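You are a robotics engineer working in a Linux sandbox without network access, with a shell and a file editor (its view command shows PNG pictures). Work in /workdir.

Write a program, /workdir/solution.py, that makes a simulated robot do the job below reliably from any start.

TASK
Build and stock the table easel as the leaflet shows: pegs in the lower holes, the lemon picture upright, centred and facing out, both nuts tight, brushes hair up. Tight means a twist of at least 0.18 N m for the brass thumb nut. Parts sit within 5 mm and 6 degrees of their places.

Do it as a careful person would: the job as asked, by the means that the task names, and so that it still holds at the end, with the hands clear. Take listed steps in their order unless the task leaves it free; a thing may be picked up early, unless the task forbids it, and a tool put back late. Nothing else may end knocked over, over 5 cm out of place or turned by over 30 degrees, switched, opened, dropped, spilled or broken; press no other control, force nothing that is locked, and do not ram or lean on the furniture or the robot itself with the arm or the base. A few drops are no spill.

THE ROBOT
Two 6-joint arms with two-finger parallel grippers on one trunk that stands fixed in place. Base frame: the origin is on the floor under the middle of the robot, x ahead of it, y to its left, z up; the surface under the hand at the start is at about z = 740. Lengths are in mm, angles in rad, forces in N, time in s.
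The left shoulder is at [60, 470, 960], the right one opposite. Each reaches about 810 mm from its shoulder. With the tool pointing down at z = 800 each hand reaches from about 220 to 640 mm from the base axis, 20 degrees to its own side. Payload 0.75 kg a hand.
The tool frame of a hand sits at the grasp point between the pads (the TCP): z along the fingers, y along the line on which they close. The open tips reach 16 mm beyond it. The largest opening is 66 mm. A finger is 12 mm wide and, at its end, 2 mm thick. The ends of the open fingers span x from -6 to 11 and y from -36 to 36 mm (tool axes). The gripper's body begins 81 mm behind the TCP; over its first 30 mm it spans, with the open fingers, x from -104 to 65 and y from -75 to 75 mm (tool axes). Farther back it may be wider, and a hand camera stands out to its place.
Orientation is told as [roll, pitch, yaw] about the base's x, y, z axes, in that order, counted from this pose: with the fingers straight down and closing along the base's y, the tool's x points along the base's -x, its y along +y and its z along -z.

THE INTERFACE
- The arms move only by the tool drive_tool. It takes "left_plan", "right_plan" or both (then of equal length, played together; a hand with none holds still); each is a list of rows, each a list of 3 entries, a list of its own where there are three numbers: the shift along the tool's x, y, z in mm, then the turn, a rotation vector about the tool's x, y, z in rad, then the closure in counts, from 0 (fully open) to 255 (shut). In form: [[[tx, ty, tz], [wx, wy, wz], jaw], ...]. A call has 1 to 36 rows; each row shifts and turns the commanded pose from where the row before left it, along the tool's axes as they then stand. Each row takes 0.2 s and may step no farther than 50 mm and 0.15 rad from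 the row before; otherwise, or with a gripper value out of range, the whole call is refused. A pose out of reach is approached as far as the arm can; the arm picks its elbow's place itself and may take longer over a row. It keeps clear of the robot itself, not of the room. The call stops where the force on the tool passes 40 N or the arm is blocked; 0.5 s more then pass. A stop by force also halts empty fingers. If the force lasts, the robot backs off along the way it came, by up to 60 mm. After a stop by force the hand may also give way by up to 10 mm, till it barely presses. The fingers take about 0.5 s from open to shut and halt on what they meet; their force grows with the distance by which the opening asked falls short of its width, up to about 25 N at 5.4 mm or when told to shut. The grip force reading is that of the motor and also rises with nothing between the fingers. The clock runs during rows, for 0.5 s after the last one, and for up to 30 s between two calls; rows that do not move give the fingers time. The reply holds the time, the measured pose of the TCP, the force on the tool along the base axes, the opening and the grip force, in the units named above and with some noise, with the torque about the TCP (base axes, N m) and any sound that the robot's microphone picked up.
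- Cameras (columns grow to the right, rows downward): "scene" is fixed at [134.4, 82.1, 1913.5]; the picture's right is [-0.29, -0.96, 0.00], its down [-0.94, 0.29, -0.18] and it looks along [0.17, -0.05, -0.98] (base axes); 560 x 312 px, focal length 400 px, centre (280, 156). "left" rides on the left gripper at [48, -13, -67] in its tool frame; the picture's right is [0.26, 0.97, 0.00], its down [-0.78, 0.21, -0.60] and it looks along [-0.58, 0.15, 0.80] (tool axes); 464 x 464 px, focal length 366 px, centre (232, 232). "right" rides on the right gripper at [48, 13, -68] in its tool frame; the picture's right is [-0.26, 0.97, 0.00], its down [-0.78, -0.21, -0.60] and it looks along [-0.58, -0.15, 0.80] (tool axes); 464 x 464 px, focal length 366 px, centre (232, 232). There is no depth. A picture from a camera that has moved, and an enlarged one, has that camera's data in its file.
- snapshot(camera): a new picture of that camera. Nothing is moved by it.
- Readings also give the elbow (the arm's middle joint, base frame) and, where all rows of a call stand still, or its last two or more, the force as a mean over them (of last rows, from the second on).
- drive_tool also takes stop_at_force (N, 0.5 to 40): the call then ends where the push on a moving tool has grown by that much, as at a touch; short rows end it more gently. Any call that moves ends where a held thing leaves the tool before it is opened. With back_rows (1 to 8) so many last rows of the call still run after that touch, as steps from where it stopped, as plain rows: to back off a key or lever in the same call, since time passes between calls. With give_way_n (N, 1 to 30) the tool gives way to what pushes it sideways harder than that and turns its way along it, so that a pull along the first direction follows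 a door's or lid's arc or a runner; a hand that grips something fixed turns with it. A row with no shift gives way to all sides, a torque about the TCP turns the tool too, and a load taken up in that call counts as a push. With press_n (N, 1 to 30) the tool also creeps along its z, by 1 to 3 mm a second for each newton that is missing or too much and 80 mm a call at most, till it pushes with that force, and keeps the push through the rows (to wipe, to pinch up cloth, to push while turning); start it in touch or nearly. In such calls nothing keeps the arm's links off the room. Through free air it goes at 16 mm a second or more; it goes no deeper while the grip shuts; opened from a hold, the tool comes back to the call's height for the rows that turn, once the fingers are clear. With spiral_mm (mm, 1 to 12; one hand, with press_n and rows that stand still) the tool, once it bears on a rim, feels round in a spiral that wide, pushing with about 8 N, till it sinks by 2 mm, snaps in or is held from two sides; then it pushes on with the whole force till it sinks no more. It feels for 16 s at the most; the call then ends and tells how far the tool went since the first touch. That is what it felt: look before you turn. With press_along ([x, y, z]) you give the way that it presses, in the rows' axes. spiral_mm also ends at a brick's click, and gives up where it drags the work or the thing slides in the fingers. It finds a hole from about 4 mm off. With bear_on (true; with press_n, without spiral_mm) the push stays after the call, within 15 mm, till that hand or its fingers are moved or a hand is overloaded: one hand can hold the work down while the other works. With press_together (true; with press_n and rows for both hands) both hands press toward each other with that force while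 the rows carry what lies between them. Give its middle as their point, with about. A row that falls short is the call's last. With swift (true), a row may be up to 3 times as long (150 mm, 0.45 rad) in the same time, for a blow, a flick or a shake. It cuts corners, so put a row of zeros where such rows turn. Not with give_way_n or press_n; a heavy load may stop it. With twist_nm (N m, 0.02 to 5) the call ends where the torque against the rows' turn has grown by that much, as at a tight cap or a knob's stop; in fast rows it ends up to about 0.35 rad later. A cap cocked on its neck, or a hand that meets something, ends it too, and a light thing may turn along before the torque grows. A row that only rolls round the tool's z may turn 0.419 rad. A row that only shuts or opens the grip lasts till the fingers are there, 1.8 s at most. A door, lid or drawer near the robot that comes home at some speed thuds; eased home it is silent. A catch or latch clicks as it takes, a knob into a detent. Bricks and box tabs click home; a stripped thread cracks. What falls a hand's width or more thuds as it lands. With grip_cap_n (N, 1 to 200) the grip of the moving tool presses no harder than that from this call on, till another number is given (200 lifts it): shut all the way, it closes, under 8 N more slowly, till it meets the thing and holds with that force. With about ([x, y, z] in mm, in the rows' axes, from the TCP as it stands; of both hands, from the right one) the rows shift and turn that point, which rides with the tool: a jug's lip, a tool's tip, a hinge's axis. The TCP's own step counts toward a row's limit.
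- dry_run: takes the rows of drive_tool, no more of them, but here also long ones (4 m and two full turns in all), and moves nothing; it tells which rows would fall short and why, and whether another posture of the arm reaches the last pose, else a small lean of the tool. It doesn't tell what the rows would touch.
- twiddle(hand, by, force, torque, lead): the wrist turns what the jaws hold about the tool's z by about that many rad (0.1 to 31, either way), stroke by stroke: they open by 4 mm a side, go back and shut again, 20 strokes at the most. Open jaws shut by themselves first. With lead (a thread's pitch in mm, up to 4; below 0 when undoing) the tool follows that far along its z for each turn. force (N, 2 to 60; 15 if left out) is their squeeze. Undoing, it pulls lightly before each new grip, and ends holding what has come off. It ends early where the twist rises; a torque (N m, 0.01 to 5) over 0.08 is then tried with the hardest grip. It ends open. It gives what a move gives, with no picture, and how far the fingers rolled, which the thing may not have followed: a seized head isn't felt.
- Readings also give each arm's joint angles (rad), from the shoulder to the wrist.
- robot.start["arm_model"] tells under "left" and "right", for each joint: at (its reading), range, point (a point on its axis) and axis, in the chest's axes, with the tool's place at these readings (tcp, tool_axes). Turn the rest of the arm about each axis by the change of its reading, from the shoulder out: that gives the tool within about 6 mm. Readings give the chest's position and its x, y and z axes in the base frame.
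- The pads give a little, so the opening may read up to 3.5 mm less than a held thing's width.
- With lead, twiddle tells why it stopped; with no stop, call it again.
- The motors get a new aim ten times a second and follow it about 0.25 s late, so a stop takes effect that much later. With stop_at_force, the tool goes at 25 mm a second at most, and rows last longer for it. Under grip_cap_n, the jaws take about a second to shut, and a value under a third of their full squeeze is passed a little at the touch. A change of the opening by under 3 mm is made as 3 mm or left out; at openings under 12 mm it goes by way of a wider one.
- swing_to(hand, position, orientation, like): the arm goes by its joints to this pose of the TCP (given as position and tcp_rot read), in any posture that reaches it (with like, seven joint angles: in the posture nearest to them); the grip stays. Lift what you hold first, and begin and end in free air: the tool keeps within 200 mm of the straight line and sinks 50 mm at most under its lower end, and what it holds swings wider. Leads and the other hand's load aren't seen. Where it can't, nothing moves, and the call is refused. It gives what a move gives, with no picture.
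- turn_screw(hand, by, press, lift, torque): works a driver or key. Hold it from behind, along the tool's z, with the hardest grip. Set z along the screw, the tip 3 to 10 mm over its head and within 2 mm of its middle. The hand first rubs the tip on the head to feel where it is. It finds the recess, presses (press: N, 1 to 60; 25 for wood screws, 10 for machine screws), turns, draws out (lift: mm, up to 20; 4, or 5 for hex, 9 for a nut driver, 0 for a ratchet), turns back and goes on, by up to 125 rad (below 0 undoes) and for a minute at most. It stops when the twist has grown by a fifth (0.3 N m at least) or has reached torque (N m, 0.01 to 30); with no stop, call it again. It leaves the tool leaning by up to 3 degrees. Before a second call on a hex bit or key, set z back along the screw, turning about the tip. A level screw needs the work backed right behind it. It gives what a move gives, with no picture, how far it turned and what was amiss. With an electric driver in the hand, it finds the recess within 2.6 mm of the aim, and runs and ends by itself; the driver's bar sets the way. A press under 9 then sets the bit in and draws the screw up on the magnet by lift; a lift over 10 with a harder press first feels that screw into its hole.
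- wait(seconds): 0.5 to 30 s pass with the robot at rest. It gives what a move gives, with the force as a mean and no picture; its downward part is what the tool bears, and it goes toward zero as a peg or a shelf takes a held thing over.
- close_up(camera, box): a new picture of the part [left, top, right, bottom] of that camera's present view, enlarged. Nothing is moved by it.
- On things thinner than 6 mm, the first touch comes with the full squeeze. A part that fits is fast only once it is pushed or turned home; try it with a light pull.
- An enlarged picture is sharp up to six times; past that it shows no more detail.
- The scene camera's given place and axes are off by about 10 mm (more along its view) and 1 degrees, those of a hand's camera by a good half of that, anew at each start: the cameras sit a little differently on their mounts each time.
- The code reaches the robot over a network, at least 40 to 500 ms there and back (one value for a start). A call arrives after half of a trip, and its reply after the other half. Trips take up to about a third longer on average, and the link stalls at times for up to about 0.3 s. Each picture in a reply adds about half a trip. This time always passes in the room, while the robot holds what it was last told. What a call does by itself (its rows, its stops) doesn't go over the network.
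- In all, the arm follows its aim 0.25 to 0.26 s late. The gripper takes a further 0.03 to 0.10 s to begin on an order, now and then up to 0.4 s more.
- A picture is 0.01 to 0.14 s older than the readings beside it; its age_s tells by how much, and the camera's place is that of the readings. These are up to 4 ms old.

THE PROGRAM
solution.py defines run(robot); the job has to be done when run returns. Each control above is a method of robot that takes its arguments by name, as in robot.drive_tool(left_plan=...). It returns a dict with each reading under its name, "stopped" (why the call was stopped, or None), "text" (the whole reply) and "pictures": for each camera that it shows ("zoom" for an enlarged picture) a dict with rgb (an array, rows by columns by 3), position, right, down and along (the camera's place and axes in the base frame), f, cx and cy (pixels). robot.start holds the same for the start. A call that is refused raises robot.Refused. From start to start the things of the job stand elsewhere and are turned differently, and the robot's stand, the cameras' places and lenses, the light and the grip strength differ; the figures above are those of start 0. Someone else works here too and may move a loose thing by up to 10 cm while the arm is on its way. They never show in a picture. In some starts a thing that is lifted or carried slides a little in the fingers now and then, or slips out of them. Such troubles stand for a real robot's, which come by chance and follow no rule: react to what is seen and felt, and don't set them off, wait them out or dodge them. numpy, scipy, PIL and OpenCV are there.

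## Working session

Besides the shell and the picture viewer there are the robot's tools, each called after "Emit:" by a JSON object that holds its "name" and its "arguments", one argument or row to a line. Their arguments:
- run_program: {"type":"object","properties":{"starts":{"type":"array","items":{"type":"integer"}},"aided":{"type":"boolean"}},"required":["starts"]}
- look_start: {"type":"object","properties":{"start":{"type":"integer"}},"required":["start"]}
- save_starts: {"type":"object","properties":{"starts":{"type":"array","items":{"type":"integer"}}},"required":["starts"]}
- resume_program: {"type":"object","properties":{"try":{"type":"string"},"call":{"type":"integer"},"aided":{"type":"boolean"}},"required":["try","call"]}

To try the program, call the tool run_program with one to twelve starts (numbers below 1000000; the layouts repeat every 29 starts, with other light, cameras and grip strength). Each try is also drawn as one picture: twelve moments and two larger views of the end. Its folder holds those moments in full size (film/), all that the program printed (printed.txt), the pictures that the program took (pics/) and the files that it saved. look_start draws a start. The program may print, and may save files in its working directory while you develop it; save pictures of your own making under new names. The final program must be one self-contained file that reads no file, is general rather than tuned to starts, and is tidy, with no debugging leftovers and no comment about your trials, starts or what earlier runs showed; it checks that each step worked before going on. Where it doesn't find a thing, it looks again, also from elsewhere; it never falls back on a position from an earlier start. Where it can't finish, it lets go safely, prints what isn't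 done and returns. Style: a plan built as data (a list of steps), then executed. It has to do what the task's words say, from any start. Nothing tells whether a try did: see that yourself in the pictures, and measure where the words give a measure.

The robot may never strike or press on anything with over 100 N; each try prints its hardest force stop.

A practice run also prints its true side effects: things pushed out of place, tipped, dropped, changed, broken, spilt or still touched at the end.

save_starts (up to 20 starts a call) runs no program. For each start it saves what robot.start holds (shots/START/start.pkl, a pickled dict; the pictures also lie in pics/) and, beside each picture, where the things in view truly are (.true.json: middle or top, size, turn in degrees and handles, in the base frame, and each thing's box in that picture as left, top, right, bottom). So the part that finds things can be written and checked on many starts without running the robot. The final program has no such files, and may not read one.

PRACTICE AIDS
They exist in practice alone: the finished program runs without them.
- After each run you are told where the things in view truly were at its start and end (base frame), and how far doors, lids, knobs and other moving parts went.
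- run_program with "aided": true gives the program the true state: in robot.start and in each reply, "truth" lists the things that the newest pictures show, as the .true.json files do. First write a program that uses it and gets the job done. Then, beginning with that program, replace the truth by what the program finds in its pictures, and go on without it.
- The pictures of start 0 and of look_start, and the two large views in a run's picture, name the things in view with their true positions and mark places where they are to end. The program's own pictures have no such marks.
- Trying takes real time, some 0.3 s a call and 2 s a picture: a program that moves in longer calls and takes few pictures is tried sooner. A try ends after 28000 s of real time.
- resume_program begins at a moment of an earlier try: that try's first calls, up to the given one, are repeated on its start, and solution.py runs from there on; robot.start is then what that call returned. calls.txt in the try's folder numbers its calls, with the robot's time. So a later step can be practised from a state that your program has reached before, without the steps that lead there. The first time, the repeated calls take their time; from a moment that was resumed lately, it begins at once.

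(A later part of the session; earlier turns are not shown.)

```bash
cd /workdir; for s in 72 47 49; do echo "== $s"; sed -n '/nut 1 Tightening/,$p' runs/043_start$s/log.txt | cut -c1-190 | head -75; done
```

```text
== 72
c264 p121 STEP nut 1 Tightening
c264 p121 strokes [[2.40 inf] [2.00 9.10] [1.70 1.28] [1.40 1.24] [1.10 1.23] [0.80 1.19] [0.60 0.44] [0.40 0.20]] 1.70
c268 p122   see [True True] 0.97 0.84 5.96 (0.17 70.26)
c268 p122      true [[[565.00 128.00 1019.00] 37.00]] rail [[[562.00 199.00 998.00] 90.00]] t 636
c270 p123   see [True True] 0.88 0.86 5.98 (0.16 70.12)
c270 p123      true [[[565.00 128.00 1019.00] 37.00]] rail [[[562.00 199.00 998.00] 90.00]] t 639
c272 p123 stroke 5.98 0.00 1.70 (0.84 0.19 -0.15) (1.47 1.64 1.06) 0.08
c275 p124   see [True True] 0.79 0.86 5.64 (0.13 70.48)
c275 p124      true [[[565.00 129.00 1019.00] -62.00]] rail [[[562.00 200.00 998.00] 90.00]] t 657
c275 p124   faces 12
c280 p125   see [True True] 0.90 0.76 5.56 (0.52 70.89)
c280 p125      true [[[565.00 129.00 1019.00] -62.00]] rail [[[562.00 200.00 998.00] 90.00]] t 666
c283 p125     crank (0.28 -2.04 1.05) (5.60 -3.00 4.00)
c285 p125     crank (-2.07 -1.13 1.53) (-2.10 0.30 1.90)
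c287 p125     crank (-2.40 -3.00 2.04) (4.30 -3.90 4.40)
c289 p125     crank (-3.00 -2.06 2.87) (1.80 -1.00 1.20)
c291 p125     crank (-3.08 -2.98 1.96) (0.60 -0.80 2.40)
c294 p126   see [True True] 0.80 0.69 4.82 (0.03 69.44)
c294 p126      true [[[565.00 135.00 1019.00] -62.00]] rail [[[562.00 204.00 998.00] 90.00]] t 718
c294 p126   cranked 5.56 4.82
c295 p127   see [True True] 0.86 0.74 4.74 (0.07 69.64)
c295 p127      true [[[565.00 135.00 1019.00] -62.00]] rail [[[562.00 204.00 998.00] 90.00]] t 718
c298 p127     crank (1.03 1.45 1.20) (1.00 -0.20 0.70)
c300 p127     crank (-3.74 -3.64 -2.04) (-1.60 -0.20 2.60)
c302 p127     crank (-4.01 -4.82 -1.99) (-4.00 1.10 2.00)
c304 p127     crank (-4.76 -4.55 -1.21) (-3.30 1.30 2.10)
c306 p127     crank (-4.98 -5.12 -2.00) (1.00 -2.40 4.20)
c309 p128   see [True True] 0.89 0.73 4.77 (0.05 70.30)
c309 p128      true [[[565.00 131.00 1019.00] -62.00]] rail [[[562.00 201.00 998.00] 90.00]] t 769
c309 p128   cranked 4.74 4.77
c313 p129   see [True True] 0.93 0.86 5.40 (0.04 69.36)
c313 p129      true [[[565.00 131.00 1019.00] -62.00]] rail [[[562.00 201.00 998.00] 90.00]] t 776
c315 p130   see [True True] 0.80 0.87 5.59 (0.32 69.37)
c315 p130      true [[[565.00 131.00 1019.00] -62.00]] rail [[[562.00 201.00 998.00] 90.00]] t 779
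c317 p130 stroke 5.59 5.86 1.70 (-0.66 -0.42 -0.43) (0.36 0.50 -0.07) 0.02
c320 p131   see [True True] 0.94 0.88 5.43 (0.19 70.00)
c320 p131      true [[[565.00 130.00 1018.00] -158.00]] rail [[[562.00 200.00 998.00] 90.00]] t 797
c324 p131 stroke 5.43 7.56 1.70 (-0.00 -0.17 -0.26) (-0.16 0.88 1.18) 0.05
c327 p132   see [True True] 0.85 0.83 5.22 (0.22 70.13)
c327 p132      true [[[565.00 130.00 1018.00] 108.00]] rail [[[562.00 200.00 998.00] 90.00]] t 821
c329 p132 stroke 5.22 9.26 1.70 (0.91 -1.07 0.56) (0.64 1.51 0.98) 0.12
c332 p133   see [True True] 0.85 0.88 4.92 (0.34 69.66)
c332 p133      true [[[565.00 130.00 1018.00] 13.00]] rail [[[562.00 200.00 998.00] 90.00]] t 838
c334 p133 stroke 4.92 10.96 1.70 (-0.33 -0.72 0.39) (0.20 -0.85 1.17) 0.04
c337 p134   see [True True] 0.78 0.86 4.70 (0.23 70.14)
c337 p134      true [[[565.00 130.00 1018.00] -85.00]] rail [[[562.00 201.00 998.00] 90.00]] t 856
c339 p134 stroke 4.70 12.66 1.70 (-0.78 -0.09 -0.08) (0.18 0.48 0.05) 0.05
c342 p135   see [True True] 0.92 0.85 4.37 (0.31 70.02)
c342 p135      true [[[565.00 130.00 1017.00] 177.00]] rail [[[562.00 200.00 998.00] 90.00]] t 873
c344 p135 stroke 4.37 14.36 1.70 (-0.38 1.20 -0.37) (-0.09 -0.93 0.13) -0.06
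c347 p136   see [True True] 0.93 0.87 4.12 (0.17 70.31)
c347 p136      true [[[565.00 129.00 1017.00] 82.00]] rail [[[562.00 200.00 998.00] 90.00]] t 890
c349 p136 stroke 4.12 16.06 1.70 (0.80 -1.53 0.04) (0.90 2.11 1.36) 0.12
c352 p137   see [True True] 0.87 0.84 3.79 (0.17 70.06)
c352 p137      true [[[565.00 130.00 1017.00] -14.00]] rail [[[562.00 201.00 998.00] 90.00]] t 908
c354 p137 stroke 3.79 17.76 1.70 (0.02 -0.50 0.36) (0.35 -0.49 1.03) 0.16
c357 p138   see [True True] 0.90 0.87 3.61 (0.27 69.91)
c357 p138      true [[[565.00 130.00 1017.00] -110.00]] rail [[[562.00 201.00 998.00] 90.00]] t 925
c359 p138 stroke 3.61 19.46 1.70 (-0.86 -0.25 -0.16) (1.18 -0.44 0.38) -0.04
c362 p139   see [True True] 0.91 0.87 3.33 (0.25 70.09)
c362 p139      true [[[565.00 130.00 1016.00] 152.00]] rail [[[562.00 200.00 998.00] 90.00]] t 943
c365 p139 stroke 3.33 21.16 1.70 (0.53 0.46 -1.05) (1.02 0.52 -0.23) 0.13
c368 p140   see [True True] 0.91 0.85 2.98 (0.17 70.52)
c368 p140      true [[[565.00 129.00 1016.00] 55.00]] rail [[[562.00 200.00 998.00] 90.00]] t 963
c370 p140 stroke 2.98 22.86 1.70 (-0.39 -0.56 -0.48) (0.19 0.48 -0.91) -0.09
c373 p141   see [True True] 0.79 0.85 2.77 (0.05 70.29)
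c373 p141      true [[[565.00 128.00 1016.00] -41.00]] rail [[[562.00 199.00 998.00] 90.00]] t 981
c376 p141 stroke 2.77 24.56 1.70 (-0.10 0.27 -0.75) (0.46 0.56 0.03) 0.04
c379 p142   see [True True] 0.87 0.75 2.50 (0.06 70.67)
c379 p142      true [[[564.00 129.00 1016.00] -136.00]] rail [[[562.00 200.00 998.00] 90.00]] t 1002
c382 p142 stroke 2.50 26.26 1.70 (-0.29 0.27 -0.69) (0.41 0.10 0.22) 0.05
c385 p143   see [True True] 0.94 0.88 2.19 (0.20 70.32)
c385 p143      true [[[564.00 129.00 1015.00] 127.00]] rail [[[562.00 199.00 998.00] 90.00]] t 1023
c387 p143 stroke 2.19 27.96 1.70 (-0.07 -0.33 0.04) (0.66 -0.12 -0.42) 0.07
c390 p144   see [True True] 0.90 0.81 1.87 (0.08 70.68)
== 47
c292 p128 STEP nut 1 Tightening
c292 p128 strokes [[2.40 2.89] [2.00 1.33] [1.70 1.29] [1.40 1.28] [1.10 1.24] [0.80 0.92] [0.60 0.33] [0.40 0.23]] 2.00
c297 p129   see [True True] 0.94 0.82 6.30 (0.39 69.41)
c297 p129      true [[[515.00 131.00 1019.00] -28.00]] rail [[[512.00 201.00 998.00] -90.00]] t 601
c299 p130   see [True True] 0.97 0.69 6.24 (0.31 69.35)
c299 p130      true [[[515.00 131.00 1019.00] -28.00]] rail [[[512.00 201.00 998.00] -90.00]] t 604
c301 p130 stroke 6.24 0.00 2.00 (0.15 -0.72 -1.42) (0.46 0.93 -1.16) 0.05
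c304 p131   see [True True] 0.98 0.67 5.97 (0.45 69.55)
c304 p131      true [[[515.00 131.00 1019.00] -142.00]] rail [[[512.00 200.00 998.00] -90.00]] t 621
c304 p131   faces 12
c308 p132   see [True True] 0.88 0.91 5.58 (0.35 69.89)
c308 p132      true [[[515.00 131.00 1019.00] -142.00]] rail [[[512.00 200.00 998.00] -90.00]] t 626
c311 p132     crank (0.63 -0.16 0.76) (-1.30 1.10 1.10)
c313 p132     crank (-4.63 -3.83 -2.02) (-7.70 4.80 -0.90)
c315 p132     crank (-3.84 -4.39 -1.86) (1.20 -3.10 3.70)
c317 p132     crank (-3.10 -3.81 -2.56) (2.30 -3.40 5.20)
c319 p132     crank (-3.74 -3.67 -2.03) (-3.40 0.00 3.50)
c322 p133   see [True True] 0.89 0.93 5.00 (-0.03 70.16)
c322 p133      true [[[515.00 129.00 1019.00] -142.00]] rail [[[512.00 199.00 998.00] -90.00]] t 672
c322 p133   cranked 5.58 5.00
c325 p134   see [True True] 0.93 0.85 5.64 (-0.14 69.84)
c325 p134      true [[[515.00 129.00 1019.00] -142.00]] rail [[[512.00 199.00 998.00] -90.00]] t 674
c327 p135   see [True True] 0.97 0.69 5.84 (0.38 69.86)
c327 p135      true [[[515.00 129.00 1019.00] -142.00]] rail [[[512.00 199.00 998.00] -90.00]] t 677
c329 p135 stroke 5.84 4.41 2.00 (0.09 -0.96 -0.20) (1.14 1.48 -1.41) 0.04
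c332 p136   see [True True] 0.93 0.73 5.64 (-0.25 70.39)
c332 p136      true [[[515.00 128.00 1018.00] 102.00]] rail [[[512.00 199.00 998.00] -90.00]] t 694
c336 p136 stroke 5.64 6.41 2.00 (0.28 1.48 0.18) (2.11 1.19 -1.23) -0.08
c339 p137   see [True True] 0.79 0.77 5.15 (0.28 70.11)
c339 p137      true [[[515.00 130.00 1018.00] -13.00]] rail [[[512.00 200.00 998.00] -90.00]] t 717
c342 p137 stroke 5.15 8.41 2.00 (-0.87 -1.26 -1.42) (0.98 2.16 -1.05) 0.07
c345 p138   see [True True] 0.97 0.76 4.94 (0.21 70.37)
c345 p138      true [[[515.00 128.00 1018.00] -125.00]] rail [[[512.00 199.00 998.00] -90.00]] t 736
c348 p138 stroke 4.94 10.41 2.00 (1.15 0.57 1.45) (2.04 2.43 -1.56) 0.05
c351 p139   see [True True] 0.98 0.76 4.59 (0.21 70.43)
c351 p139      true [[[515.00 128.00 1017.00] 122.00]] rail [[[512.00 199.00 998.00] -90.00]] t 756
c353 p139 stroke 4.59 12.41 2.00 (0.24 -1.13 0.52) (2.06 1.81 -1.28) 0.05
c356 p140   see [True True] 0.97 0.75 4.16 (0.14 70.66)
c356 p140      true [[[515.00 127.00 1017.00] 7.00]] rail [[[512.00 198.00 998.00] -90.00]] t 773
c358 p140 stroke 4.16 14.41 2.00 (-0.06 0.11 -0.74) (0.68 1.69 -0.46) -0.03
c361 p141   see [True True] 0.97 0.79 3.97 (0.21 70.45)
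c361 p141      true [[[515.00 128.00 1017.00] -108.00]] rail [[[512.00 199.00 998.00] -90.00]] t 790
c363 p141 stroke 3.97 16.41 2.00 (-1.07 0.31 0.61) (0.89 1.68 -1.13) 0.12
c366 p142     jolt nut 1 [0.76 0.83]
c366 p142   see [True True] 0.91 0.72 3.70 (0.68 70.83)
c366 p142      true [[[515.00 128.00 1017.00] 137.00]] rail [[[512.00 199.00 998.00] -90.00]] t 806
c368 p142 stroke 3.70 18.41 2.00 (0.01 -0.38 -0.82) (1.80 0.97 -1.64) -0.03
c371 p143   see [True True] 0.97 0.75 3.30 (0.11 70.63)
c371 p143      true [[[515.00 126.00 1016.00] 24.00]] rail [[[512.00 198.00 998.00] -90.00]] t 823
c373 p143 stroke 3.30 20.41 2.00 (0.27 -1.73 1.18) (2.07 2.16 -1.30) 0.15
c376 p144   see [True True] 0.94 0.74 3.01 (0.17 70.42)
c376 p144      true [[[515.00 126.00 1016.00] -89.00]] rail [[[512.00 198.00 998.00] -90.00]] t 840
c378 p144 stroke 3.01 22.41 2.00 (0.07 -0.04 0.51) (1.56 0.28 -1.41) -0.00
c381 p145   see [True True] 0.80 0.71 2.66 (-0.25 70.40)
c381 p145      true [[[515.00 126.00 1016.00] 156.00]] rail [[[512.00 197.00 998.00] -90.00]] t 857
c383 p145 stroke 2.66 24.41 2.00 (-0.76 -0.28 -0.42) (2.24 1.87 -1.97) 0.12
c386 p146   see [True True] 0.98 0.75 2.31 (0.15 70.59)
c386 p146      true [[[514.00 126.00 1015.00] 41.00]] rail [[[512.00 198.00 998.00] -90.00]] t 874
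c388 p146 stroke 2.31 26.41 2.00 (-0.16 -0.19 -0.36) (1.88 0.56 -1.12) 0.06
c391 p147   see [True True] 0.92 0.71 1.98 (0.23 70.51)
c391 p147      true [[[514.00 126.00 1015.00] -75.00]] rail [[[512.00 197.00 998.00] -90.00]] t 890
c393 p147 stroke 1.98 28.41 2.00 (0.35 -0.36 -0.21) (1.63 0.89 -0.67) -0.04
c396 p148   see [True True] 0.97 0.74 1.69 (0.02 70.50)
c396 p148      true [[[514.00 126.00 1015.00] 171.00]] rail [[[512.00 197.00 998.00] -90.00]] t 907
c398 p148 stroke 1.69 30.41 2.00 (-0.52 -0.02 -1.01) (1.43 0.87 -1.65) -0.14
c401 p149     jolt nut 1 [0.74 0.91]
c401 p149   see [True True] 0.99 0.73 1.39 (0.49 70.68)
c401 p149      true [[[514.00 127.00 1014.00] 58.00]] rail [[[512.00 198.00 998.00] -90.00]] t 924
c403 p149 stroke 1.39 32.41 2.00 (-0.21 0.73 -1.08) (1.45 0.94 -1.65) 0.06
c406 p150     jolt nut 1 [0.84 0.84]
c406 p150   see [True True] 0.92 0.75 1.08 (0.60 70.30)
c406 p150      true [[[514.00 126.00 1014.00] -57.00]] rail [[[512.00 197.00 998.00] -90.00]] t 941
c408 p150 stroke 1.08 34.41 2.00 (-0.14 -0.01 -0.78) (1.78 0.52 -1.25) -0.01
c411 p151   see [True True] 0.98 0.78 0.77 (-0.02 70.57)
c411 p151      true [[[514.00 127.00 1014.00] -171.00]] rail [[[512.00 198.00 998.00] -90.00]] t 958
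== 49
c244 p108 STEP nut 1 Tightening
c244 p108 strokes [[2.40 inf] [2.00 1.69] [1.70 1.11] [1.40 1.08] [1.10 1.05] [0.80 1.04] [0.60 0.45] [0.40 0.21]] 1.70
c249 p109   see [True True] 0.94 0.87 6.08 (-0.30 -68.87)
c249 p109      true [[[565.00 133.00 1019.00] 95.00]] rail [[[562.00 202.00 998.00] 90.00]] t 507
c251 p110   see [True True] 0.97 0.81 5.94 (-0.39 -69.08)
c251 p110      true [[[565.00 133.00 1019.00] 95.00]] rail [[[562.00 202.00 998.00] 90.00]] t 510
c254 p110 stroke 5.94 0.00 1.70 (1.07 -1.27 -0.27) (1.73 1.70 0.99) 0.11
c257 p111   see [True True] 0.97 0.77 5.63 (-0.32 -69.04)
c257 p111      true [[[565.00 132.00 1019.00] -2.00]] rail [[[562.00 201.00 998.00] 90.00]] t 528
c257 p111   faces 12
c261 p112   see [True True] 0.95 0.82 5.39 (-0.06 -69.56)
c261 p112      true [[[565.00 132.00 1019.00] -2.00]] rail [[[562.00 201.00 998.00] 90.00]] t 534
c264 p112     crank (-1.69 1.40 1.61) (-3.50 2.80 -1.10)
c265 p112     crank (-0.03 -0.78 1.03) (-5.20 4.10 -2.20)
c266 p112     crank (1.03 -0.21 1.38) (2.50 -0.60 1.50)
c267 p112     crank (-1.13 -1.17 1.98) (-4.60 3.70 -1.20)
c268 p112     crank (-0.55 -4.03 0.45) (3.10 -4.30 3.60)
c271 p113   see [True True] 0.95 0.83 5.72 (0.14 -70.06)
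c271 p113      true [[[565.00 129.00 1019.00] -2.00]] rail [[[562.00 199.00 998.00] 90.00]] t 572
c271 p113   cranked 5.39 5.72
c274 p114   see [True True] 0.93 0.87 6.00 (0.06 -69.57)
c274 p114      true [[[565.00 129.00 1019.00] -2.00]] rail [[[562.00 199.00 998.00] 90.00]] t 574
c276 p115   see [True True] 0.97 0.79 5.98 (-0.24 -69.63)
c276 p115      true [[[565.00 129.00 1019.00] -2.00]] rail [[[562.00 199.00 998.00] 90.00]] t 577
c278 p115 stroke 5.98 1.70 1.70 (1.19 -0.29 -1.18) (2.29 1.85 0.69) 0.02
c281 p116   see [True True] 0.98 0.76 5.53 (-0.16 -70.76)
c281 p116      true [[[565.00 129.00 1018.00] -100.00]] rail [[[562.00 200.00 998.00] 90.00]] t 593
c283 p116 stroke 5.53 3.40 1.70 (-0.02 -0.89 0.06) (2.91 1.83 0.29) -0.12
c286 p117   see [True True] 0.98 0.75 5.30 (-0.20 -70.43)
c286 p117      true [[[565.00 129.00 1018.00] 163.00]] rail [[[562.00 200.00 998.00] 90.00]] t 609
c288 p117 stroke 5.30 5.10 1.70 (0.50 0.68 -0.01) (1.89 1.72 0.17) 0.01
c291 p118   see [True True] 0.98 0.77 5.05 (-0.20 -70.44)
c291 p118      true [[[565.00 130.00 1018.00] 68.00]] rail [[[562.00 201.00 998.00] 90.00]] t 625
c294 p118 stroke 5.05 6.80 1.70 (-0.44 -0.30 1.78) (1.60 1.24 0.33) 0.10
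c297 p119   see [True True] 0.99 0.74 4.69 (-0.24 -69.85)
c297 p119      true [[[565.00 130.00 1018.00] -29.00]] rail [[[562.00 200.00 998.00] 90.00]] t 643
c299 p119 stroke 4.69 8.50 1.70 (-0.27 -0.93 -0.38) (0.95 1.28 -0.19) 0.06
c302 p120   see [True True] 1.00 0.75 4.38 (-0.27 -69.66)
c302 p120      true [[[565.00 130.00 1017.00] -126.00]] rail [[[562.00 200.00 998.00] 90.00]] t 659
c304 p120 stroke 4.38 10.20 1.70 (1.22 -1.18 0.34) (1.33 1.12 0.64) 0.08
c307 p121   see [True True] 0.97 0.75 4.15 (-0.29 -69.06)
c307 p121      true [[[565.00 131.00 1017.00] 136.00]] rail [[[562.00 200.00 998.00] 90.00]] t 675
c309 p121 stroke 4.15 11.90 1.70 (-0.58 1.06 0.53) (1.61 0.60 0.22) 0.11
c312 p122   see [True True] 0.97 0.75 3.91 (-0.22 -70.01)
c312 p122      true [[[565.00 130.00 1017.00] 43.00]] rail [[[562.00 200.00 998.00] 90.00]] t 690
c315 p122 stroke 3.91 13.60 1.70 (-0.35 0.29 -0.02) (1.12 0.82 -1.55) -0.01
c318 p123   see [True True] 0.92 0.75 3.62 (-0.34 -69.34)
c318 p123      true [[[565.00 131.00 1017.00] -50.00]] rail [[[562.00 200.00 998.00] 90.00]] t 709
c321 p123 stroke 3.62 15.30 1.70 (-1.45 0.88 -1.29) (1.14 1.18 -0.26) 0.08
c324 p124   see [True True] 0.95 0.73 3.35 (-0.23 -70.05)
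c324 p124      true [[[565.00 131.00 1016.00] -146.00]] rail [[[562.00 201.00 998.00] 90.00]] t 728
c326 p124 stroke 3.35 17.00 1.70 (0.37 0.24 0.66) (1.48 -0.78 0.19) 0.00
c329 p125   see [True True] 0.99 0.74 3.08 (-0.15 -70.28)
c329 p125      true [[[564.00 131.00 1016.00] 116.00]] rail [[[562.00 201.00 998.00] 90.00]] t 744
c331 p125 stroke 3.08 18.70 1.70 (0.16 -0.35 -0.69) (1.14 0.88 0.63) 0.06
c334 p126   see [True True] 0.99 0.77 2.76 (-0.24 -70.05)
c334 p126      true [[[564.00 131.00 1016.00] 19.00]] rail [[[562.00 201.00 998.00] 90.00]] t 760
c337 p126 stroke 2.76 20.40 1.70 (-0.74 0.40 -1.17) (0.61 0.55 1.20) -0.02
c340 p127   see [True True] 0.97 0.74 2.40 (-0.22 -69.76)
c340 p127      true [[[564.00 131.00 1016.00] -77.00]] rail [[[562.00 201.00 998.00] 90.00]] t 779
c342 p127 stroke 2.40 22.10 1.70 (0.04 -0.80 1.31) (1.20 1.11 -0.27) 0.07
c345 p128   see [True True] 0.92 0.79 2.19 (-0.26 -69.69)
c345 p128      true [[[564.00 131.00 1015.00] -172.00]] rail [[[562.00 201.00 998.00] 90.00]] t 795
c348 p128 stroke 2.19 23.80 1.70 (1.53 1.47 -0.33) (0.57 1.22 1.23) 0.03
c351 p129   see [True True] 0.97 0.77 1.84 (-0.33 -69.12)
c351 p129      true [[[564.00 132.00 1015.00] 92.00]] rail [[[562.00 201.00 998.00] 90.00]] t 814
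c353 p129 stroke 1.84 25.50 1.70 (-0.70 1.33 -0.03) (1.83 0.00 1.65) 0.05
c356 p130   see [True True] 0.98 0.74 1.55 (-0.30 -69.16)
c356 p130      true [[[564.00 132.00 1015.00] -5.00]] rail [[[562.00 200.00 998.00] 90.00]] t 829
c358 p130 stroke 1.55 27.20 1.70 (0.55 -1.54 0.10) (0.78 -0.72 0.43) 0.06
c361 p131   see [True True] 0.95 0.78 1.35 (-0.18 -69.84)
c361 p131      true [[[564.00 131.00 1014.00] -103.00]] rail [[[562.00 200.00 998.00] 90.00]] t 845
c363 p131 stroke 1.35 28.90 1.70 (-0.90 -1.58 -0.22) (1.25 1.53 0.64) 0.05
c366 p132   see [True True] 0.99 0.75 1.09 (-0.06 -70.46)
c366 p132      true [[[564.00 130.00 1014.00] 162.00]] rail [[[562.00 201.00 998.00] 90.00]] t 861
```

```bash
cd /workdir; for s in 84 76; do echo "== $s"; awk '/STEP ledge/{f=1} f&&/CHECKPOINT 5/{g=1} g' runs/043_start$s/log.txt | grep -v "views\|jolt\|outs" | cut -c1-175 | head -110; done
```

```text
== 84
c354 p167 CHECKPOINT 5 t=700.3 700.3_-0.02_0.73 rows 1917 wall 1286 cpu 105 mb 283
c359 p169   nudge sees True [0.70 0.96 0.68 0.57] 0.38 (1.11 -0.10 0.42 -0.27 -3.11 0.01)
c359 p169      true [[[568.00 220.00 816.00] -91.00]] est (564.58 219.99 814.06) ledge [[[573.00 149.00 832.00] -90.00]] base [[[565.00 100.00 767.00] -90.00]]
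c359 p169 PULL truth [[[568.00 220.00 816.00] -91.00]] est (564.58 219.99 814.06)
c361 p169   grip left 0 (0.98 0.00 -0.20) -0.98
c362 p170   nudge sees False [0.96 0.98 0.89 0.45] 0.71 (1.09 -0.27 0.76 -0.34 -3.81 0.31)
c362 p170      true [[[568.00 220.00 816.00] -91.00]] est (564.41 220.13 814.02) ledge [[[573.00 149.00 832.00] -90.00]] base [[[565.00 100.00 767.00] -90.00]]
c366 p170 PULL grip 12.70 0 (0.21 0.71 0.21 -0.00 -0.00 0.00)
c366 p170 PULL got 0.17 (-1.30 -1.00 -0.60)
c367 p170 PULL got 7.69 (-1.30 0.70 -0.50)
c368 p170 PULL got 12.64 (0.80 0.60 -1.80)
c371 p170 CHECKPOINT 5 t=739.1 739.1_0.81_-0.89 rows 2036 wall 1342 cpu 107 mb 283
c371 p170 STEP peg 2 Homing
c376 p172   nudge sees True [0.73 0.92 0.81 0.80] 10.99 (1.56 -0.17 12.66 1.38 -16.26 -0.16)
c376 p172      true [[[554.00 220.00 813.00] -89.00]] est (551.79 220.53 811.19) ledge [[[572.00 150.00 831.00] -90.00]] base [[[565.00 100.00 767.00] -90.00]]
c379 p172   grip left 0.73 (0.94 0.00 -0.34) 0.94
c380 p173   nudge sees True [0.69 0.40 0.00 0.70] 12.31 (1.25 0.15 13.90 0.28 -15.87 -0.06)
c380 p173      true [[[554.00 220.00 813.00] -89.00]] est (550.86 221.19 811.30) ledge [[[572.00 150.00 831.00] -90.00]] base [[[565.00 100.00 767.00] -90.00]]
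c383 p173   gripped 13.10 (-0.18 -0.34 0.41 0.00 -0.00 0.00)
c383 p173     slide (12.15 0.45 8.96) (0.00 0.00 0.00) (-0.40 0.10 -0.90) 13.10
c384 p173     slide (9.92 0.62 0.83) (0.00 0.00 0.00) (1.90 -1.40 -2.10) 13.10
c385 p173     slide (5.69 0.76 0.66) (0.08 0.37 0.49) (-2.00 -0.20 -1.00) 13.10
c386 p173     slide (3.60 2.04 1.15) (0.14 0.83 0.88) (-4.10 -0.40 1.20) 13.10
c387 p173     slide (0.80 -1.01 -1.25) (0.26 2.06 1.56) (-0.20 -0.70 -1.40) 13.10
c388 p173     slide (-0.55 -0.33 -0.46) (0.14 1.45 0.82) (1.80 -1.90 -1.90) 13.10
c395 p175   nudge sees True [0.59 0.92 0.74 0.72] 0.34 (1.01 -0.08 0.38 -0.11 -3.97 0.00)
c395 p175      true [[[567.00 220.00 816.00] -91.00]] est (564.04 220.31 813.83) ledge [[[573.00 150.00 832.00] -90.00]] base [[[565.00 100.00 767.00] -90.00]]
c395 p175 truth [[[567.00 220.00 816.00] -91.00]] [[[565.00 100.00 767.00] -90.00]]
c396 p175 CHECKPOINT 6 t=793.9 793.9_0.05_-0.89 rows 2191 wall 1423 cpu 110 mb 283
c400 p177   nudge sees True [0.69 0.82 0.65 0.89] 1.22 (0.92 -0.13 1.26 0.90 -2.59 -0.05)
c400 p177      true [[[567.00 80.00 816.00] 100.00]] est (562.04 79.28 814.78) ledge [[[573.00 150.00 832.00] -90.00]] base [[[565.00 100.00 767.00] -90.00]]
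c400 p177 PULL truth [[[567.00 80.00 816.00] 100.00]] est (562.04 79.28 814.78)
c402 p177   grip left 0 (1.00 0.00 -0.05) -1.00
c403 p178   nudge sees False [0.91 0.92 0.94 0.52] 0.72 (1.04 -0.36 0.76 -0.39 -3.51 -0.46)
c403 p178      true [[[567.00 80.00 816.00] 100.00]] est (563.80 80.35 814.53) ledge [[[573.00 150.00 832.00] -90.00]] base [[[565.00 100.00 767.00] -90.00]]
c406 p178 PULL grip 12.70 0 (-0.21 0.48 -0.11 -0.00 -0.00 0.00)
c406 p178 PULL got -0.10 (1.90 -2.20 -1.10)
c407 p178 PULL got 7.69 (3.20 -3.00 -2.70)
c408 p178 PULL got 14.63 (0.60 -0.40 -1.20)
c411 p178 CHECKPOINT 6 t=827.5 827.5_1.05_-0.89 rows 2280 wall 1466 cpu 112 mb 283
c411 p178 STEP peg 1 Homing
c416 p180   nudge sees True [0.72 0.89 0.80 0.87] 11.62 (1.10 -0.60 13.80 -2.50 -18.32 0.29)
c416 p180      true [[[553.00 81.00 812.00] 75.00]] est (550.70 81.10 810.77) ledge [[[572.00 150.00 831.00] -91.00]] base [[[565.00 100.00 767.00] -90.00]]
c419 p180   grip left 0 (0.98 0.00 -0.20) -0.98
c421 p182   nudge sees True [0.79 0.90 0.95 0.65] 12.10 (0.83 -0.25 14.28 -2.42 -18.83 0.59)
c421 p182      true [[[553.00 81.00 812.00] 75.00]] est (550.94 81.04 810.80) ledge [[[572.00 150.00 831.00] -91.00]] base [[[565.00 100.00 767.00] -90.00]]
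c424 p182   gripped 13.10 (-0.52 -0.97 -0.40 0.00 -0.00 0.00)
c424 p182     slide (12.14 -2.25 12.12) (0.00 0.00 0.00) (-1.40 2.20 0.00) 13.10
c425 p182     slide (11.26 -0.51 3.43) (0.00 0.00 0.00) (-0.90 -0.90 -2.30) 13.00
c426 p182     slide (8.03 0.98 -0.71) (0.31 -0.31 2.04) (-1.40 0.90 -1.10) 13.10
c427 p182     slide (3.65 1.53 0.19) (0.25 0.28 1.61) (1.30 -2.10 -1.20) 13.10
c428 p182     slide (-0.06 0.73 0.01) (0.27 1.20 1.73) (-2.90 2.30 0.90) 13.10
c429 p182     slide (-0.21 0.35 -0.74) (0.27 1.64 1.73) (-1.00 1.80 -0.50) 13.10
c436 p184   nudge sees True [0.70 0.69 0.73 0.73] 0.82 (0.83 0.34 0.86 1.07 -2.72 -0.02)
c436 p184      true [[[567.00 80.00 816.00] 101.00]] est (563.50 79.83 814.67) ledge [[[573.00 150.00 832.00] -90.00]] base [[[565.00 100.00 767.00] -90.00]]
c436 p184 truth [[[567.00 80.00 816.00] 101.00]] [[[565.00 100.00 767.00] -90.00]]
c437 p184 CHECKPOINT 7 t=884.4 884.4_1.15_-0.89 rows 2444 wall 1540 cpu 116 mb 283
c441 p186   nudge sees True [0.64 0.89 0.72 0.68] 1.16 (1.03 0.17 1.23 -1.96 -3.00 0.10)
c441 p186      true [[[568.00 220.00 816.00] -92.00]] est (564.47 221.37 814.83) ledge [[[573.00 150.00 832.00] -90.00]] base [[[565.00 100.00 767.00] -90.00]]
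c441 p186 PULL truth [[[568.00 220.00 816.00] -92.00]] est (564.47 221.37 814.83)
c443 p186   grip left 0 (0.98 0.00 -0.20) -0.98
c445 p188   nudge sees False [0.91 0.93 0.88 0.40] 1.64 (0.99 0.48 1.72 -2.05 -3.82 0.71)
c445 p188      true [[[568.00 220.00 816.00] -92.00]] est (564.11 221.13 814.66) ledge [[[573.00 150.00 832.00] -90.00]] base [[[565.00 100.00 767.00] -90.00]]
c447 p188 PULL grip 12.70 0 (-1.36 -0.20 -0.22 0.00 -0.00 0.00)
c447 p188 PULL got 0.06 (0.10 1.10 0.30)
c448 p188 PULL got 8.63 (-1.30 0.40 0.30)
c451 p188 CHECKPOINT 7 t=912.5 912.5_0.79_-0.89 rows 2510 wall 1571 cpu 118 mb 283
c451 p188 STEP peg 2 Homing
c456 p190   nudge sees True [0.71 0.93 0.74 0.62] 3.17 (1.67 -0.33 3.48 1.67 -7.17 -0.02)
c456 p190      true [[[560.00 221.00 816.00] -94.00]] est (561.61 219.70 813.89) ledge [[[573.00 150.00 832.00] -90.00]] base [[[565.00 100.00 767.00] -90.00]]
c459 p190   grip left 0.73 (0.94 0.00 -0.34) 0.94
c460 p191   nudge sees True [0.76 0.40 0.71 0.90] 6.14 (1.46 -1.40 6.69 -4.22 -8.51 -0.08)
c460 p191      true [[[560.00 221.00 816.00] -94.00]] est (558.52 220.76 813.60) ledge [[[573.00 150.00 832.00] -90.00]] base [[[565.00 100.00 767.00] -90.00]]
c463 p191   gripped 13.10 (-0.27 0.71 -0.88 -0.01 -0.00 0.01)
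c463 p191     slide (4.57 -2.17 4.29) (0.00 0.00 0.00) (0.00 0.10 0.90) 13.10
c464 p191     slide (0.44 -0.06 1.69) (0.00 0.00 0.00) (-0.90 0.40 -0.10) 13.10
c465 p191     slide (-0.51 -0.20 1.44) (0.15 -0.04 1.00) (-1.80 -0.60 -1.70) 13.10
c471 p193   nudge sees True [0.76 0.98 0.88 0.62] 2.91 (1.07 0.06 2.97 0.04 -3.56 -0.01)
c471 p193      true [[[565.00 220.00 816.00] -92.00]] est (561.51 221.07 814.68) ledge [[[573.00 149.00 832.00] -90.00]] base [[[565.00 100.00 767.00] -90.00]]
c473 p193   grip left 0.73 (0.94 0.00 -0.34) 0.94
c474 p194   nudge sees True [0.82 0.67 0.68 0.58] 3.10 (0.86 0.34 3.16 0.71 -3.14 -0.22)
c474 p194      true [[[565.00 220.00 816.00] -92.00]] est (561.55 220.86 814.71) ledge [[[573.00 149.00 832.00] -90.00]] base [[[565.00 100.00 767.00] -90.00]]
c476 p194     slide (6.16 0.17 -1.60) (0.00 0.00 0.00) (0.20 0.50 -1.00) 0.30
c477 p194     slide (1.94 1.19 -0.34) (0.00 0.00 0.00) (0.20 0.40 1.20) 0.30
c478 p194     slide (-0.30 3.27 0.94) (-0.02 0.71 -0.20) (-4.20 0.90 1.70) 0.30
c479 p194     slide (-0.91 2.09 -0.80) (0.09 2.68 0.35) (-1.90 -1.00 -1.20) 0.30
c485 p196   nudge sees True [0.68 0.98 0.80 0.97] 0.58 (0.97 0.29 0.62 -0.41 -2.88 0.02)
c485 p196      true [[[568.00 220.00 816.00] -92.00]] est (564.78 220.89 814.87) ledge [[[573.00 150.00 833.00] -90.00]] base [[[565.00 100.00 767.00] -90.00]]
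c485 p196 truth [[[568.00 220.00 816.00] -92.00]] [[[565.00 100.00 767.00] -90.00]]
c486 p196 CHECKPOINT 8 t=984.7 984.7_0.57_-0.89 rows 2696 wall 1665 cpu 123 mb 283
c489 p198   nudge sees True [0.73 0.92 0.64 0.76] 0.55 (0.87 -0.49 0.60 -1.60 -2.83 0.03)
c489 p198      true [[[567.00 80.00 816.00] 100.00]] est (563.68 80.69 814.79) ledge [[[573.00 150.00 833.00] -90.00]] base [[[565.00 100.00 767.00] -90.00]]
c489 p198 PULL truth [[[567.00 80.00 816.00] 100.00]] est (563.68 80.69 814.79)
c491 p198   grip left 0 (1.00 0.00 -0.05) -1.00
c492 p199   nudge sees False [0.97 0.86 0.91 0.49] 0.15 (0.78 -0.63 0.18 -1.24 -3.27 0.27)
c492 p199      true [[[567.00 80.00 816.00] 100.00]] est (564.38 80.03 814.63) ledge [[[573.00 150.00 833.00] -90.00]] base [[[565.00 100.00 767.00] -90.00]]
c496 p199 PULL grip 12.70 0 (-1.95 -2.08 0.12 0.00 -0.00 0.00)
c496 p199 PULL got 0.24 (0.00 -1.00 -1.70)
c497 p199 PULL got 6.80 (1.20 -1.20 -2.40)
c500 p199 CHECKPOINT 8 t=1013.9 1013.9_1.03_-0.89 rows 2768 wall 1704 cpu 125 mb 283
c500 p199 STEP peg 1 Homing
c505 p201   nudge sees True [0.66 0.72 0.76 0.72] 3.09 (2.66 -0.68 3.58 -4.52 -7.37 0.20)
c505 p201      true [[[561.00 81.00 816.00] 97.00]] est (560.34 81.31 815.19) ledge [[[573.00 150.00 832.00] -91.00]] base [[[565.00 100.00 767.00] -90.00]]
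c508 p201   grip left 0 (0.98 0.00 -0.20) -0.98
c509 p202   nudge sees False [0.72 0.89 0.92 0.52] 6.32 (2.45 -1.79 6.70 -3.00 -7.46 -0.20)
c509 p202      true [[[561.00 81.00 816.00] 97.00]] est (557.99 79.87 815.69) ledge [[[573.00 150.00 832.00] -91.00]] base [[[565.00 100.00 767.00] -90.00]]
c511 p202   gripped 13.30 (1.05 -0.87 -0.35 0.00 0.00 0.01)
c511 p202     slide (5.82 -1.14 1.54) (0.00 0.00 0.00) (-0.40 0.60 0.00) 13.30
c512 p202     slide (2.04 1.50 1.21) (0.00 0.00 0.00) (-1.00 0.80 -0.80) 13.10
c513 p202     slide (-0.73 1.25 0.10) (0.12 0.90 0.72) (-0.10 -0.30 -1.70) 13.10
== 76
c366 p161 CHECKPOINT 5 t=755.8 755.8_-0.07_1.18 rows 2071 wall 1328 cpu 105 mb 285
c371 p163   nudge sees True [0.60 0.97 0.84 0.90] -0.53 (1.38 0.08 -0.43 0.10 -4.23 -0.00)
c371 p163      true [[[466.00 270.00 816.00] -58.00]] est (462.96 264.34 814.58) ledge [[[471.00 199.00 832.00] -90.00]] base [[[464.00 150.00 767.00] -90.00]]
c371 p163 PULL truth [[[466.00 270.00 816.00] -58.00]] est (462.96 264.34 814.58)
c373 p163   grip left 2.08 (0.90 0.00 -0.43) 0.90
c374 p164   nudge sees False [0.68 0.40 0.50 0.26] -0.54 (1.37 0.08 -0.44 0.08 -4.22 0.00)
c374 p164      true [[[466.00 270.00 816.00] -58.00]] est (463.03 264.38 814.59) ledge [[[471.00 199.00 832.00] -90.00]] base [[[464.00 150.00 767.00] -90.00]]
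c378 p164 PULL grip 12.60 2.08 (-0.97 0.69 0.96 -0.00 -0.00 0.00)
c378 p164 PULL got 0.45 (-0.90 0.40 -0.20)
c379 p164 PULL got 8.95 (-0.10 0.60 -0.80)
c380 p164 PULL got 13.44 (-0.30 0.40 1.30)
c383 p164 CHECKPOINT 5 t=798.9 798.9_0.93_-0.86 rows 2208 wall 1386 cpu 107 mb 285
c383 p164 STEP peg 2 Homing
c387 p166   nudge sees True [0.43 0.93 0.87 0.75] 11.47 (1.23 0.48 14.44 -0.61 -20.94 0.07)
c387 p166      true [[[452.00 270.00 811.00] -136.00]] est (448.57 264.68 809.98) ledge [[[470.00 200.00 831.00] -89.00]] base [[[464.00 150.00 767.00] -90.00]]
c389 p166   grip left 3.15 (0.85 0.00 -0.52) 0.85
c390 p167   nudge sees True [0.61 0.40 0.34 0.72] 11.48 (1.20 0.43 14.46 -0.75 -20.99 0.08)
c390 p167      true [[[452.00 270.00 811.00] -136.00]] est (448.59 264.74 809.96) ledge [[[470.00 200.00 831.00] -89.00]] base [[[464.00 150.00 767.00] -90.00]]
c392 p167   gripped 13.00 (-1.75 1.00 -0.21 -0.00 -0.00 0.00)
c392 p167     slide (7.70 -2.08 11.38) (0.00 0.00 0.00) (-1.70 -0.90 0.20) 13.00
c393 p167     slide (5.57 -0.21 0.58) (0.00 0.00 0.00) (-1.70 -0.30 -0.30) 13.00
c394 p167     slide (1.63 0.55 0.40) (0.05 -0.13 0.35) (-2.10 1.70 0.40) 13.30
c395 p167     slide (0.40 0.78 0.27) (0.09 0.21 0.58) (-1.00 -0.50 -1.30) 13.30
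c396 p167     slide (-0.90 0.35 -1.83) (0.12 0.68 0.75) (-0.20 -2.30 -2.30) 13.00
c402 p169   nudge sees True [0.59 0.91 0.88 0.67] 3.01 (1.87 -0.21 3.18 -1.49 -5.14 0.07)
c402 p169      true [[[461.00 269.00 816.00] -60.00]] est (459.21 263.93 815.38) ledge [[[473.00 200.00 832.00] -90.00]] base [[[464.00 150.00 767.00] -90.00]]
c405 p169   grip left 2.08 (0.90 0.00 -0.43) 0.90
c406 p170   nudge sees False [0.67 0.40 0.61 0.54] 5.44 (1.78 -1.15 5.58 -0.08 -5.00 0.03)
c406 p170      true [[[461.00 269.00 816.00] -60.00]] est (457.22 263.09 815.80) ledge [[[473.00 200.00 832.00] -90.00]] base [[[464.00 150.00 767.00] -90.00]]
c409 p170   gripped 13.00 (0.57 0.50 -0.17 -0.00 -0.00 -0.00)
c409 p170     slide (3.47 0.58 2.18) (0.00 0.00 0.00) (0.30 -0.60 0.30) 13.00
c410 p170     slide (-0.40 0.30 -0.24) (0.00 0.00 0.00) (0.20 -1.00 -0.80) 13.00
c417 p172   nudge sees True [0.64 0.91 0.78 0.68] 1.53 (2.01 -0.35 1.64 0.26 -4.43 -0.00)
c417 p172      true [[[464.00 269.00 816.00] -58.00]] est (460.88 265.50 815.77) ledge [[[472.00 200.00 832.00] -90.00]] base [[[464.00 150.00 767.00] -90.00]]
c417 p172 truth [[[464.00 269.00 816.00] -58.00]] [[[464.00 150.00 767.00] -90.00]]
c418 p172 CHECKPOINT 6 t=874.8 874.8_0.10_-0.87 rows 2407 wall 1488 cpu 111 mb 285
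c422 p174   nudge sees True [0.73 0.91 0.89 0.81] -1.28 (1.47 0.48 -1.17 1.33 -4.34 -0.03)
c422 p174      true [[[466.00 130.00 816.00] 100.00]] est (462.39 125.30 815.27) ledge [[[472.00 200.00 832.00] -90.00]] base [[[464.00 150.00 767.00] -90.00]]
c422 p174 PULL truth [[[466.00 130.00 816.00] 100.00]] est (462.39 125.30 815.27)
c424 p174   grip left 0 (0.97 0.00 -0.25) 0.97
c425 p175   nudge sees True [0.60 0.40 0.97 0.83] -0.52 (1.47 0.26 -0.43 0.16 -4.08 0.03)
c425 p175      true [[[466.00 130.00 816.00] 100.00]] est (462.02 125.65 815.46) ledge [[[472.00 200.00 832.00] -90.00]] base [[[464.00 150.00 767.00] -90.00]]
c428 p175 PULL grip 12.60 0 (0.81 0.14 0.63 -0.00 0.00 0.01)
c428 p175 PULL got 0.81 (0.20 0.40 0.30)
c429 p175 PULL got 8.16 (1.50 -2.50 0.30)
c430 p175 PULL got 11.96 (0.40 -0.30 -0.10)
c433 p175 CHECKPOINT 6 t=908.3 908.3_1.21_-0.87 rows 2497 wall 1528 cpu 113 mb 285
c433 p175 STEP peg 1 Homing
c437 p177   nudge sees True [0.51 0.88 0.35 0.85] 9.50 (0.98 0.80 10.24 -1.86 -11.24 0.20)
c437 p177      true [[[455.00 131.00 815.00] 86.00]] est (451.77 126.69 813.94) ledge [[[472.00 200.00 831.00] -90.00]] base [[[464.00 150.00 767.00] -90.00]]
c439 p177   grip left 0 (0.97 0.00 -0.25) 0.97
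c440 p178   nudge sees True [0.76 0.90 0.55 0.59] 10.91 (1.00 -0.34 11.64 -1.70 -11.24 0.17)
c440 p178      true [[[455.00 131.00 815.00] 86.00]] est (450.58 125.54 814.17) ledge [[[472.00 200.00 831.00] -90.00]] base [[[464.00 150.00 767.00] -90.00]]
c445 p178   gripped 13.00 (-1.32 -0.56 -0.26 0.00 -0.00 0.00)
c445 p178     slide (10.44 -0.25 5.18) (0.00 0.00 0.00) (-0.20 -0.60 -0.20) 13.00
c446 p178     slide (9.76 0.44 3.53) (0.00 0.00 0.00) (-0.50 -2.90 -1.60) 12.60
c447 p178     slide (9.08 1.97 2.08) (0.32 0.27 2.10) (-3.80 2.90 -0.20) 13.00
c448 p178     slide (3.49 0.62 -2.14) (0.51 1.45 3.33) (-0.30 0.40 -1.20) 13.00
c449 p178     slide (-0.95 0.14 -2.16) (0.33 1.82 2.06) (-1.30 -0.10 -1.10) 13.00
c455 p180   nudge sees True [0.56 0.87 0.86 0.93] 1.70 (1.01 -0.09 1.76 1.50 -3.68 -0.07)
c455 p180      true [[[466.00 130.00 816.00] 100.00]] est (460.37 123.76 815.70) ledge [[[472.00 200.00 832.00] -90.00]] base [[[464.00 150.00 767.00] -90.00]]
c455 p180 truth [[[466.00 130.00 816.00] 100.00]] [[[464.00 150.00 767.00] -90.00]]
c456 p180 CHECKPOINT 7 t=959.3 959.3_1.36_-0.87 rows 2639 wall 1586 cpu 116 mb 285
c460 p182   nudge sees True [0.52 0.87 0.81 0.65] 1.25 (2.05 -0.20 1.37 0.23 -4.47 0.01)
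c460 p182      true [[[464.00 270.00 816.00] -54.00]] est (461.67 265.23 815.92) ledge [[[472.00 200.00 832.00] -90.00]] base [[[464.00 150.00 767.00] -90.00]]
c460 p182 PULL truth [[[464.00 270.00 816.00] -54.00]] est (461.67 265.23 815.92)
c463 p182   grip left 2.08 (0.90 0.00 -0.43) 0.90
c464 p183   nudge sees False [0.55 0.40 0.72 0.30] 1.25 (2.05 -0.20 1.36 0.23 -4.46 0.01)
c464 p183      true [[[464.00 270.00 816.00] -54.00]] est (461.81 265.39 815.92) ledge [[[472.00 200.00 832.00] -90.00]] base [[[464.00 150.00 767.00] -90.00]]
c469 p183 PULL grip 13.00 2.08 (0.99 1.86 0.23 -0.00 0.00 -0.00)
c469 p183 PULL got 0.64 (-1.20 1.80 -0.10)
c470 p183 PULL got 6.61 (1.90 -0.20 -1.70)
c473 p183 CHECKPOINT 7 t=1002.1 1002.1_0.92_-0.87 rows 2765 wall 1637 cpu 118 mb 285
c473 p183 STEP peg 2 Homing
c478 p185   nudge sees True [0.70 0.88 0.81 0.74] 5.86 (1.32 -0.60 6.18 1.24 -7.22 -0.08)
c478 p185      true [[[459.00 270.00 816.00] -73.00]] est (456.69 264.04 814.99) ledge [[[472.00 200.00 832.00] -89.00]] base [[[464.00 150.00 767.00] -90.00]]
c481 p185   grip left 2.64 (0.88 0.00 -0.48) 0.88
c482 p186   nudge sees True [0.58 0.40 0.35 0.65] 6.87 (0.89 -1.58 7.12 -1.92 -6.40 0.06)
c482 p186      true [[[459.00 270.00 816.00] -73.00]] est (455.98 264.62 814.97) ledge [[[472.00 200.00 832.00] -89.00]] base [[[464.00 150.00 767.00] -90.00]]
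c485 p186   gripped 13.00 (-2.18 -0.81 -0.33 0.00 -0.01 -0.00)
c485 p186     slide (2.94 1.10 1.66) (0.00 0.00 0.00) (1.60 0.20 -1.00) 13.00
c486 p186     slide (1.64 -0.68 0.46) (0.00 0.00 0.00) (-2.30 1.70 -0.10) 13.00
c487 p186     slide (0.73 -0.36 1.55) (0.04 -0.41 0.27) (-1.70 0.70 -0.70) 13.00
c488 p186     slide (0.59 0.39 0.42) (0.17 -0.62 1.19) (-1.10 0.70 -1.50) 13.00
c494 p188   nudge sees True [0.56 0.92 0.66 0.68] 3.39 (2.06 -1.10 3.60 -3.02 -5.16 0.27)
c494 p188      true [[[461.00 270.00 816.00] -57.00]] est (458.81 264.89 815.75) ledge [[[473.00 200.00 832.00] -90.00]] base [[[464.00 150.00 767.00] -90.00]]
c496 p188   grip left 2.08 (0.90 0.00 -0.43) 0.90
c497 p189   nudge sees False [0.60 0.40 0.66 0.46] 3.31 (2.06 -1.05 3.52 -2.96 -5.16 0.33)
c497 p189      true [[[461.00 270.00 816.00] -57.00]] est (459.19 264.99 815.80) ledge [[[473.00 200.00 832.00] -90.00]] base [[[464.00 150.00 767.00] -90.00]]
c500 p189     slide (7.58 -1.61 -0.83) (0.00 0.00 0.00) (0.20 -1.10 -1.60) 0.00
c501 p189     slide (3.93 0.96 1.72) (0.00 0.00 0.00) (-1.90 1.00 -2.90) 0.00
c502 p189     slide (-0.28 2.11 -1.43) (0.16 0.57 1.02) (-3.30 -0.20 0.70) 0.00
c503 p189     slide (-1.74 2.68 -1.14) (0.05 1.84 0.18) (-5.50 -0.50 3.30) 0.00
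c510 p191   nudge sees True [0.53 0.87 0.73 0.73] -0.54 (2.44 1.52 -0.31 3.69 -5.15 -0.17)
c510 p191      true [[[467.00 270.00 816.00] -56.00]] est (464.00 265.46 815.85) ledge [[[472.00 200.00 832.00] -90.00]] base [[[464.00 150.00 767.00] -90.00]]
c510 p191 truth [[[467.00 270.00 816.00] -56.00]] [[[464.00 150.00 767.00] -90.00]]
c511 p191 CHECKPOINT 8 t=1085.7 1085.7_-0.12_-0.87 rows 2990 wall 1755 cpu 122 mb 285
c514 p193   nudge sees True [0.74 0.99 0.66 0.80] -0.87 (1.33 0.37 -0.78 1.07 -4.11 -0.02)
c514 p193      true [[[466.00 130.00 816.00] 100.00]] est (462.33 125.81 815.19) ledge [[[472.00 200.00 832.00] -90.00]] base [[[464.00 150.00 767.00] -90.00]]
c514 p193 PULL truth [[[466.00 130.00 816.00] 100.00]] est (462.33 125.81 815.19)
c517 p193   grip left 0 (0.99 0.00 -0.15) -0.99
c518 p194   nudge sees False [0.39 0.92 0.68 0.38] -0.23 (1.39 0.86 -0.14 1.09 -4.75 0.40)
c518 p194      true [[[466.00 130.00 816.00] 100.00]] est (462.49 125.54 815.21) ledge [[[472.00 200.00 832.00] -90.00]] base [[[464.00 150.00 767.00] -90.00]]
c520 p194 PULL grip 12.60 0 (0.20 0.02 -0.23 0.00 -0.00 -0.00)
c520 p194 PULL got -0.26 (-0.30 1.20 0.30)
c521 p194 PULL got 7.10 (0.70 -1.80 -0.50)
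c524 p194 CHECKPOINT 8 t=1113.3 1113.3_1.22_-0.87 rows 3058 wall 1796 cpu 124 mb 285
c524 p194 STEP peg 1 Homing
c527 p196   nudge sees True [0.54 0.86 0.59 0.81] 3.03 (1.54 -0.02 3.42 -3.79 -7.01 0.07)
c527 p196      true [[[460.00 130.00 816.00] 96.00]] est (458.06 126.13 814.72) ledge [[[472.00 200.00 832.00] -91.00]] base [[[464.00 150.00 767.00] -90.00]]
```

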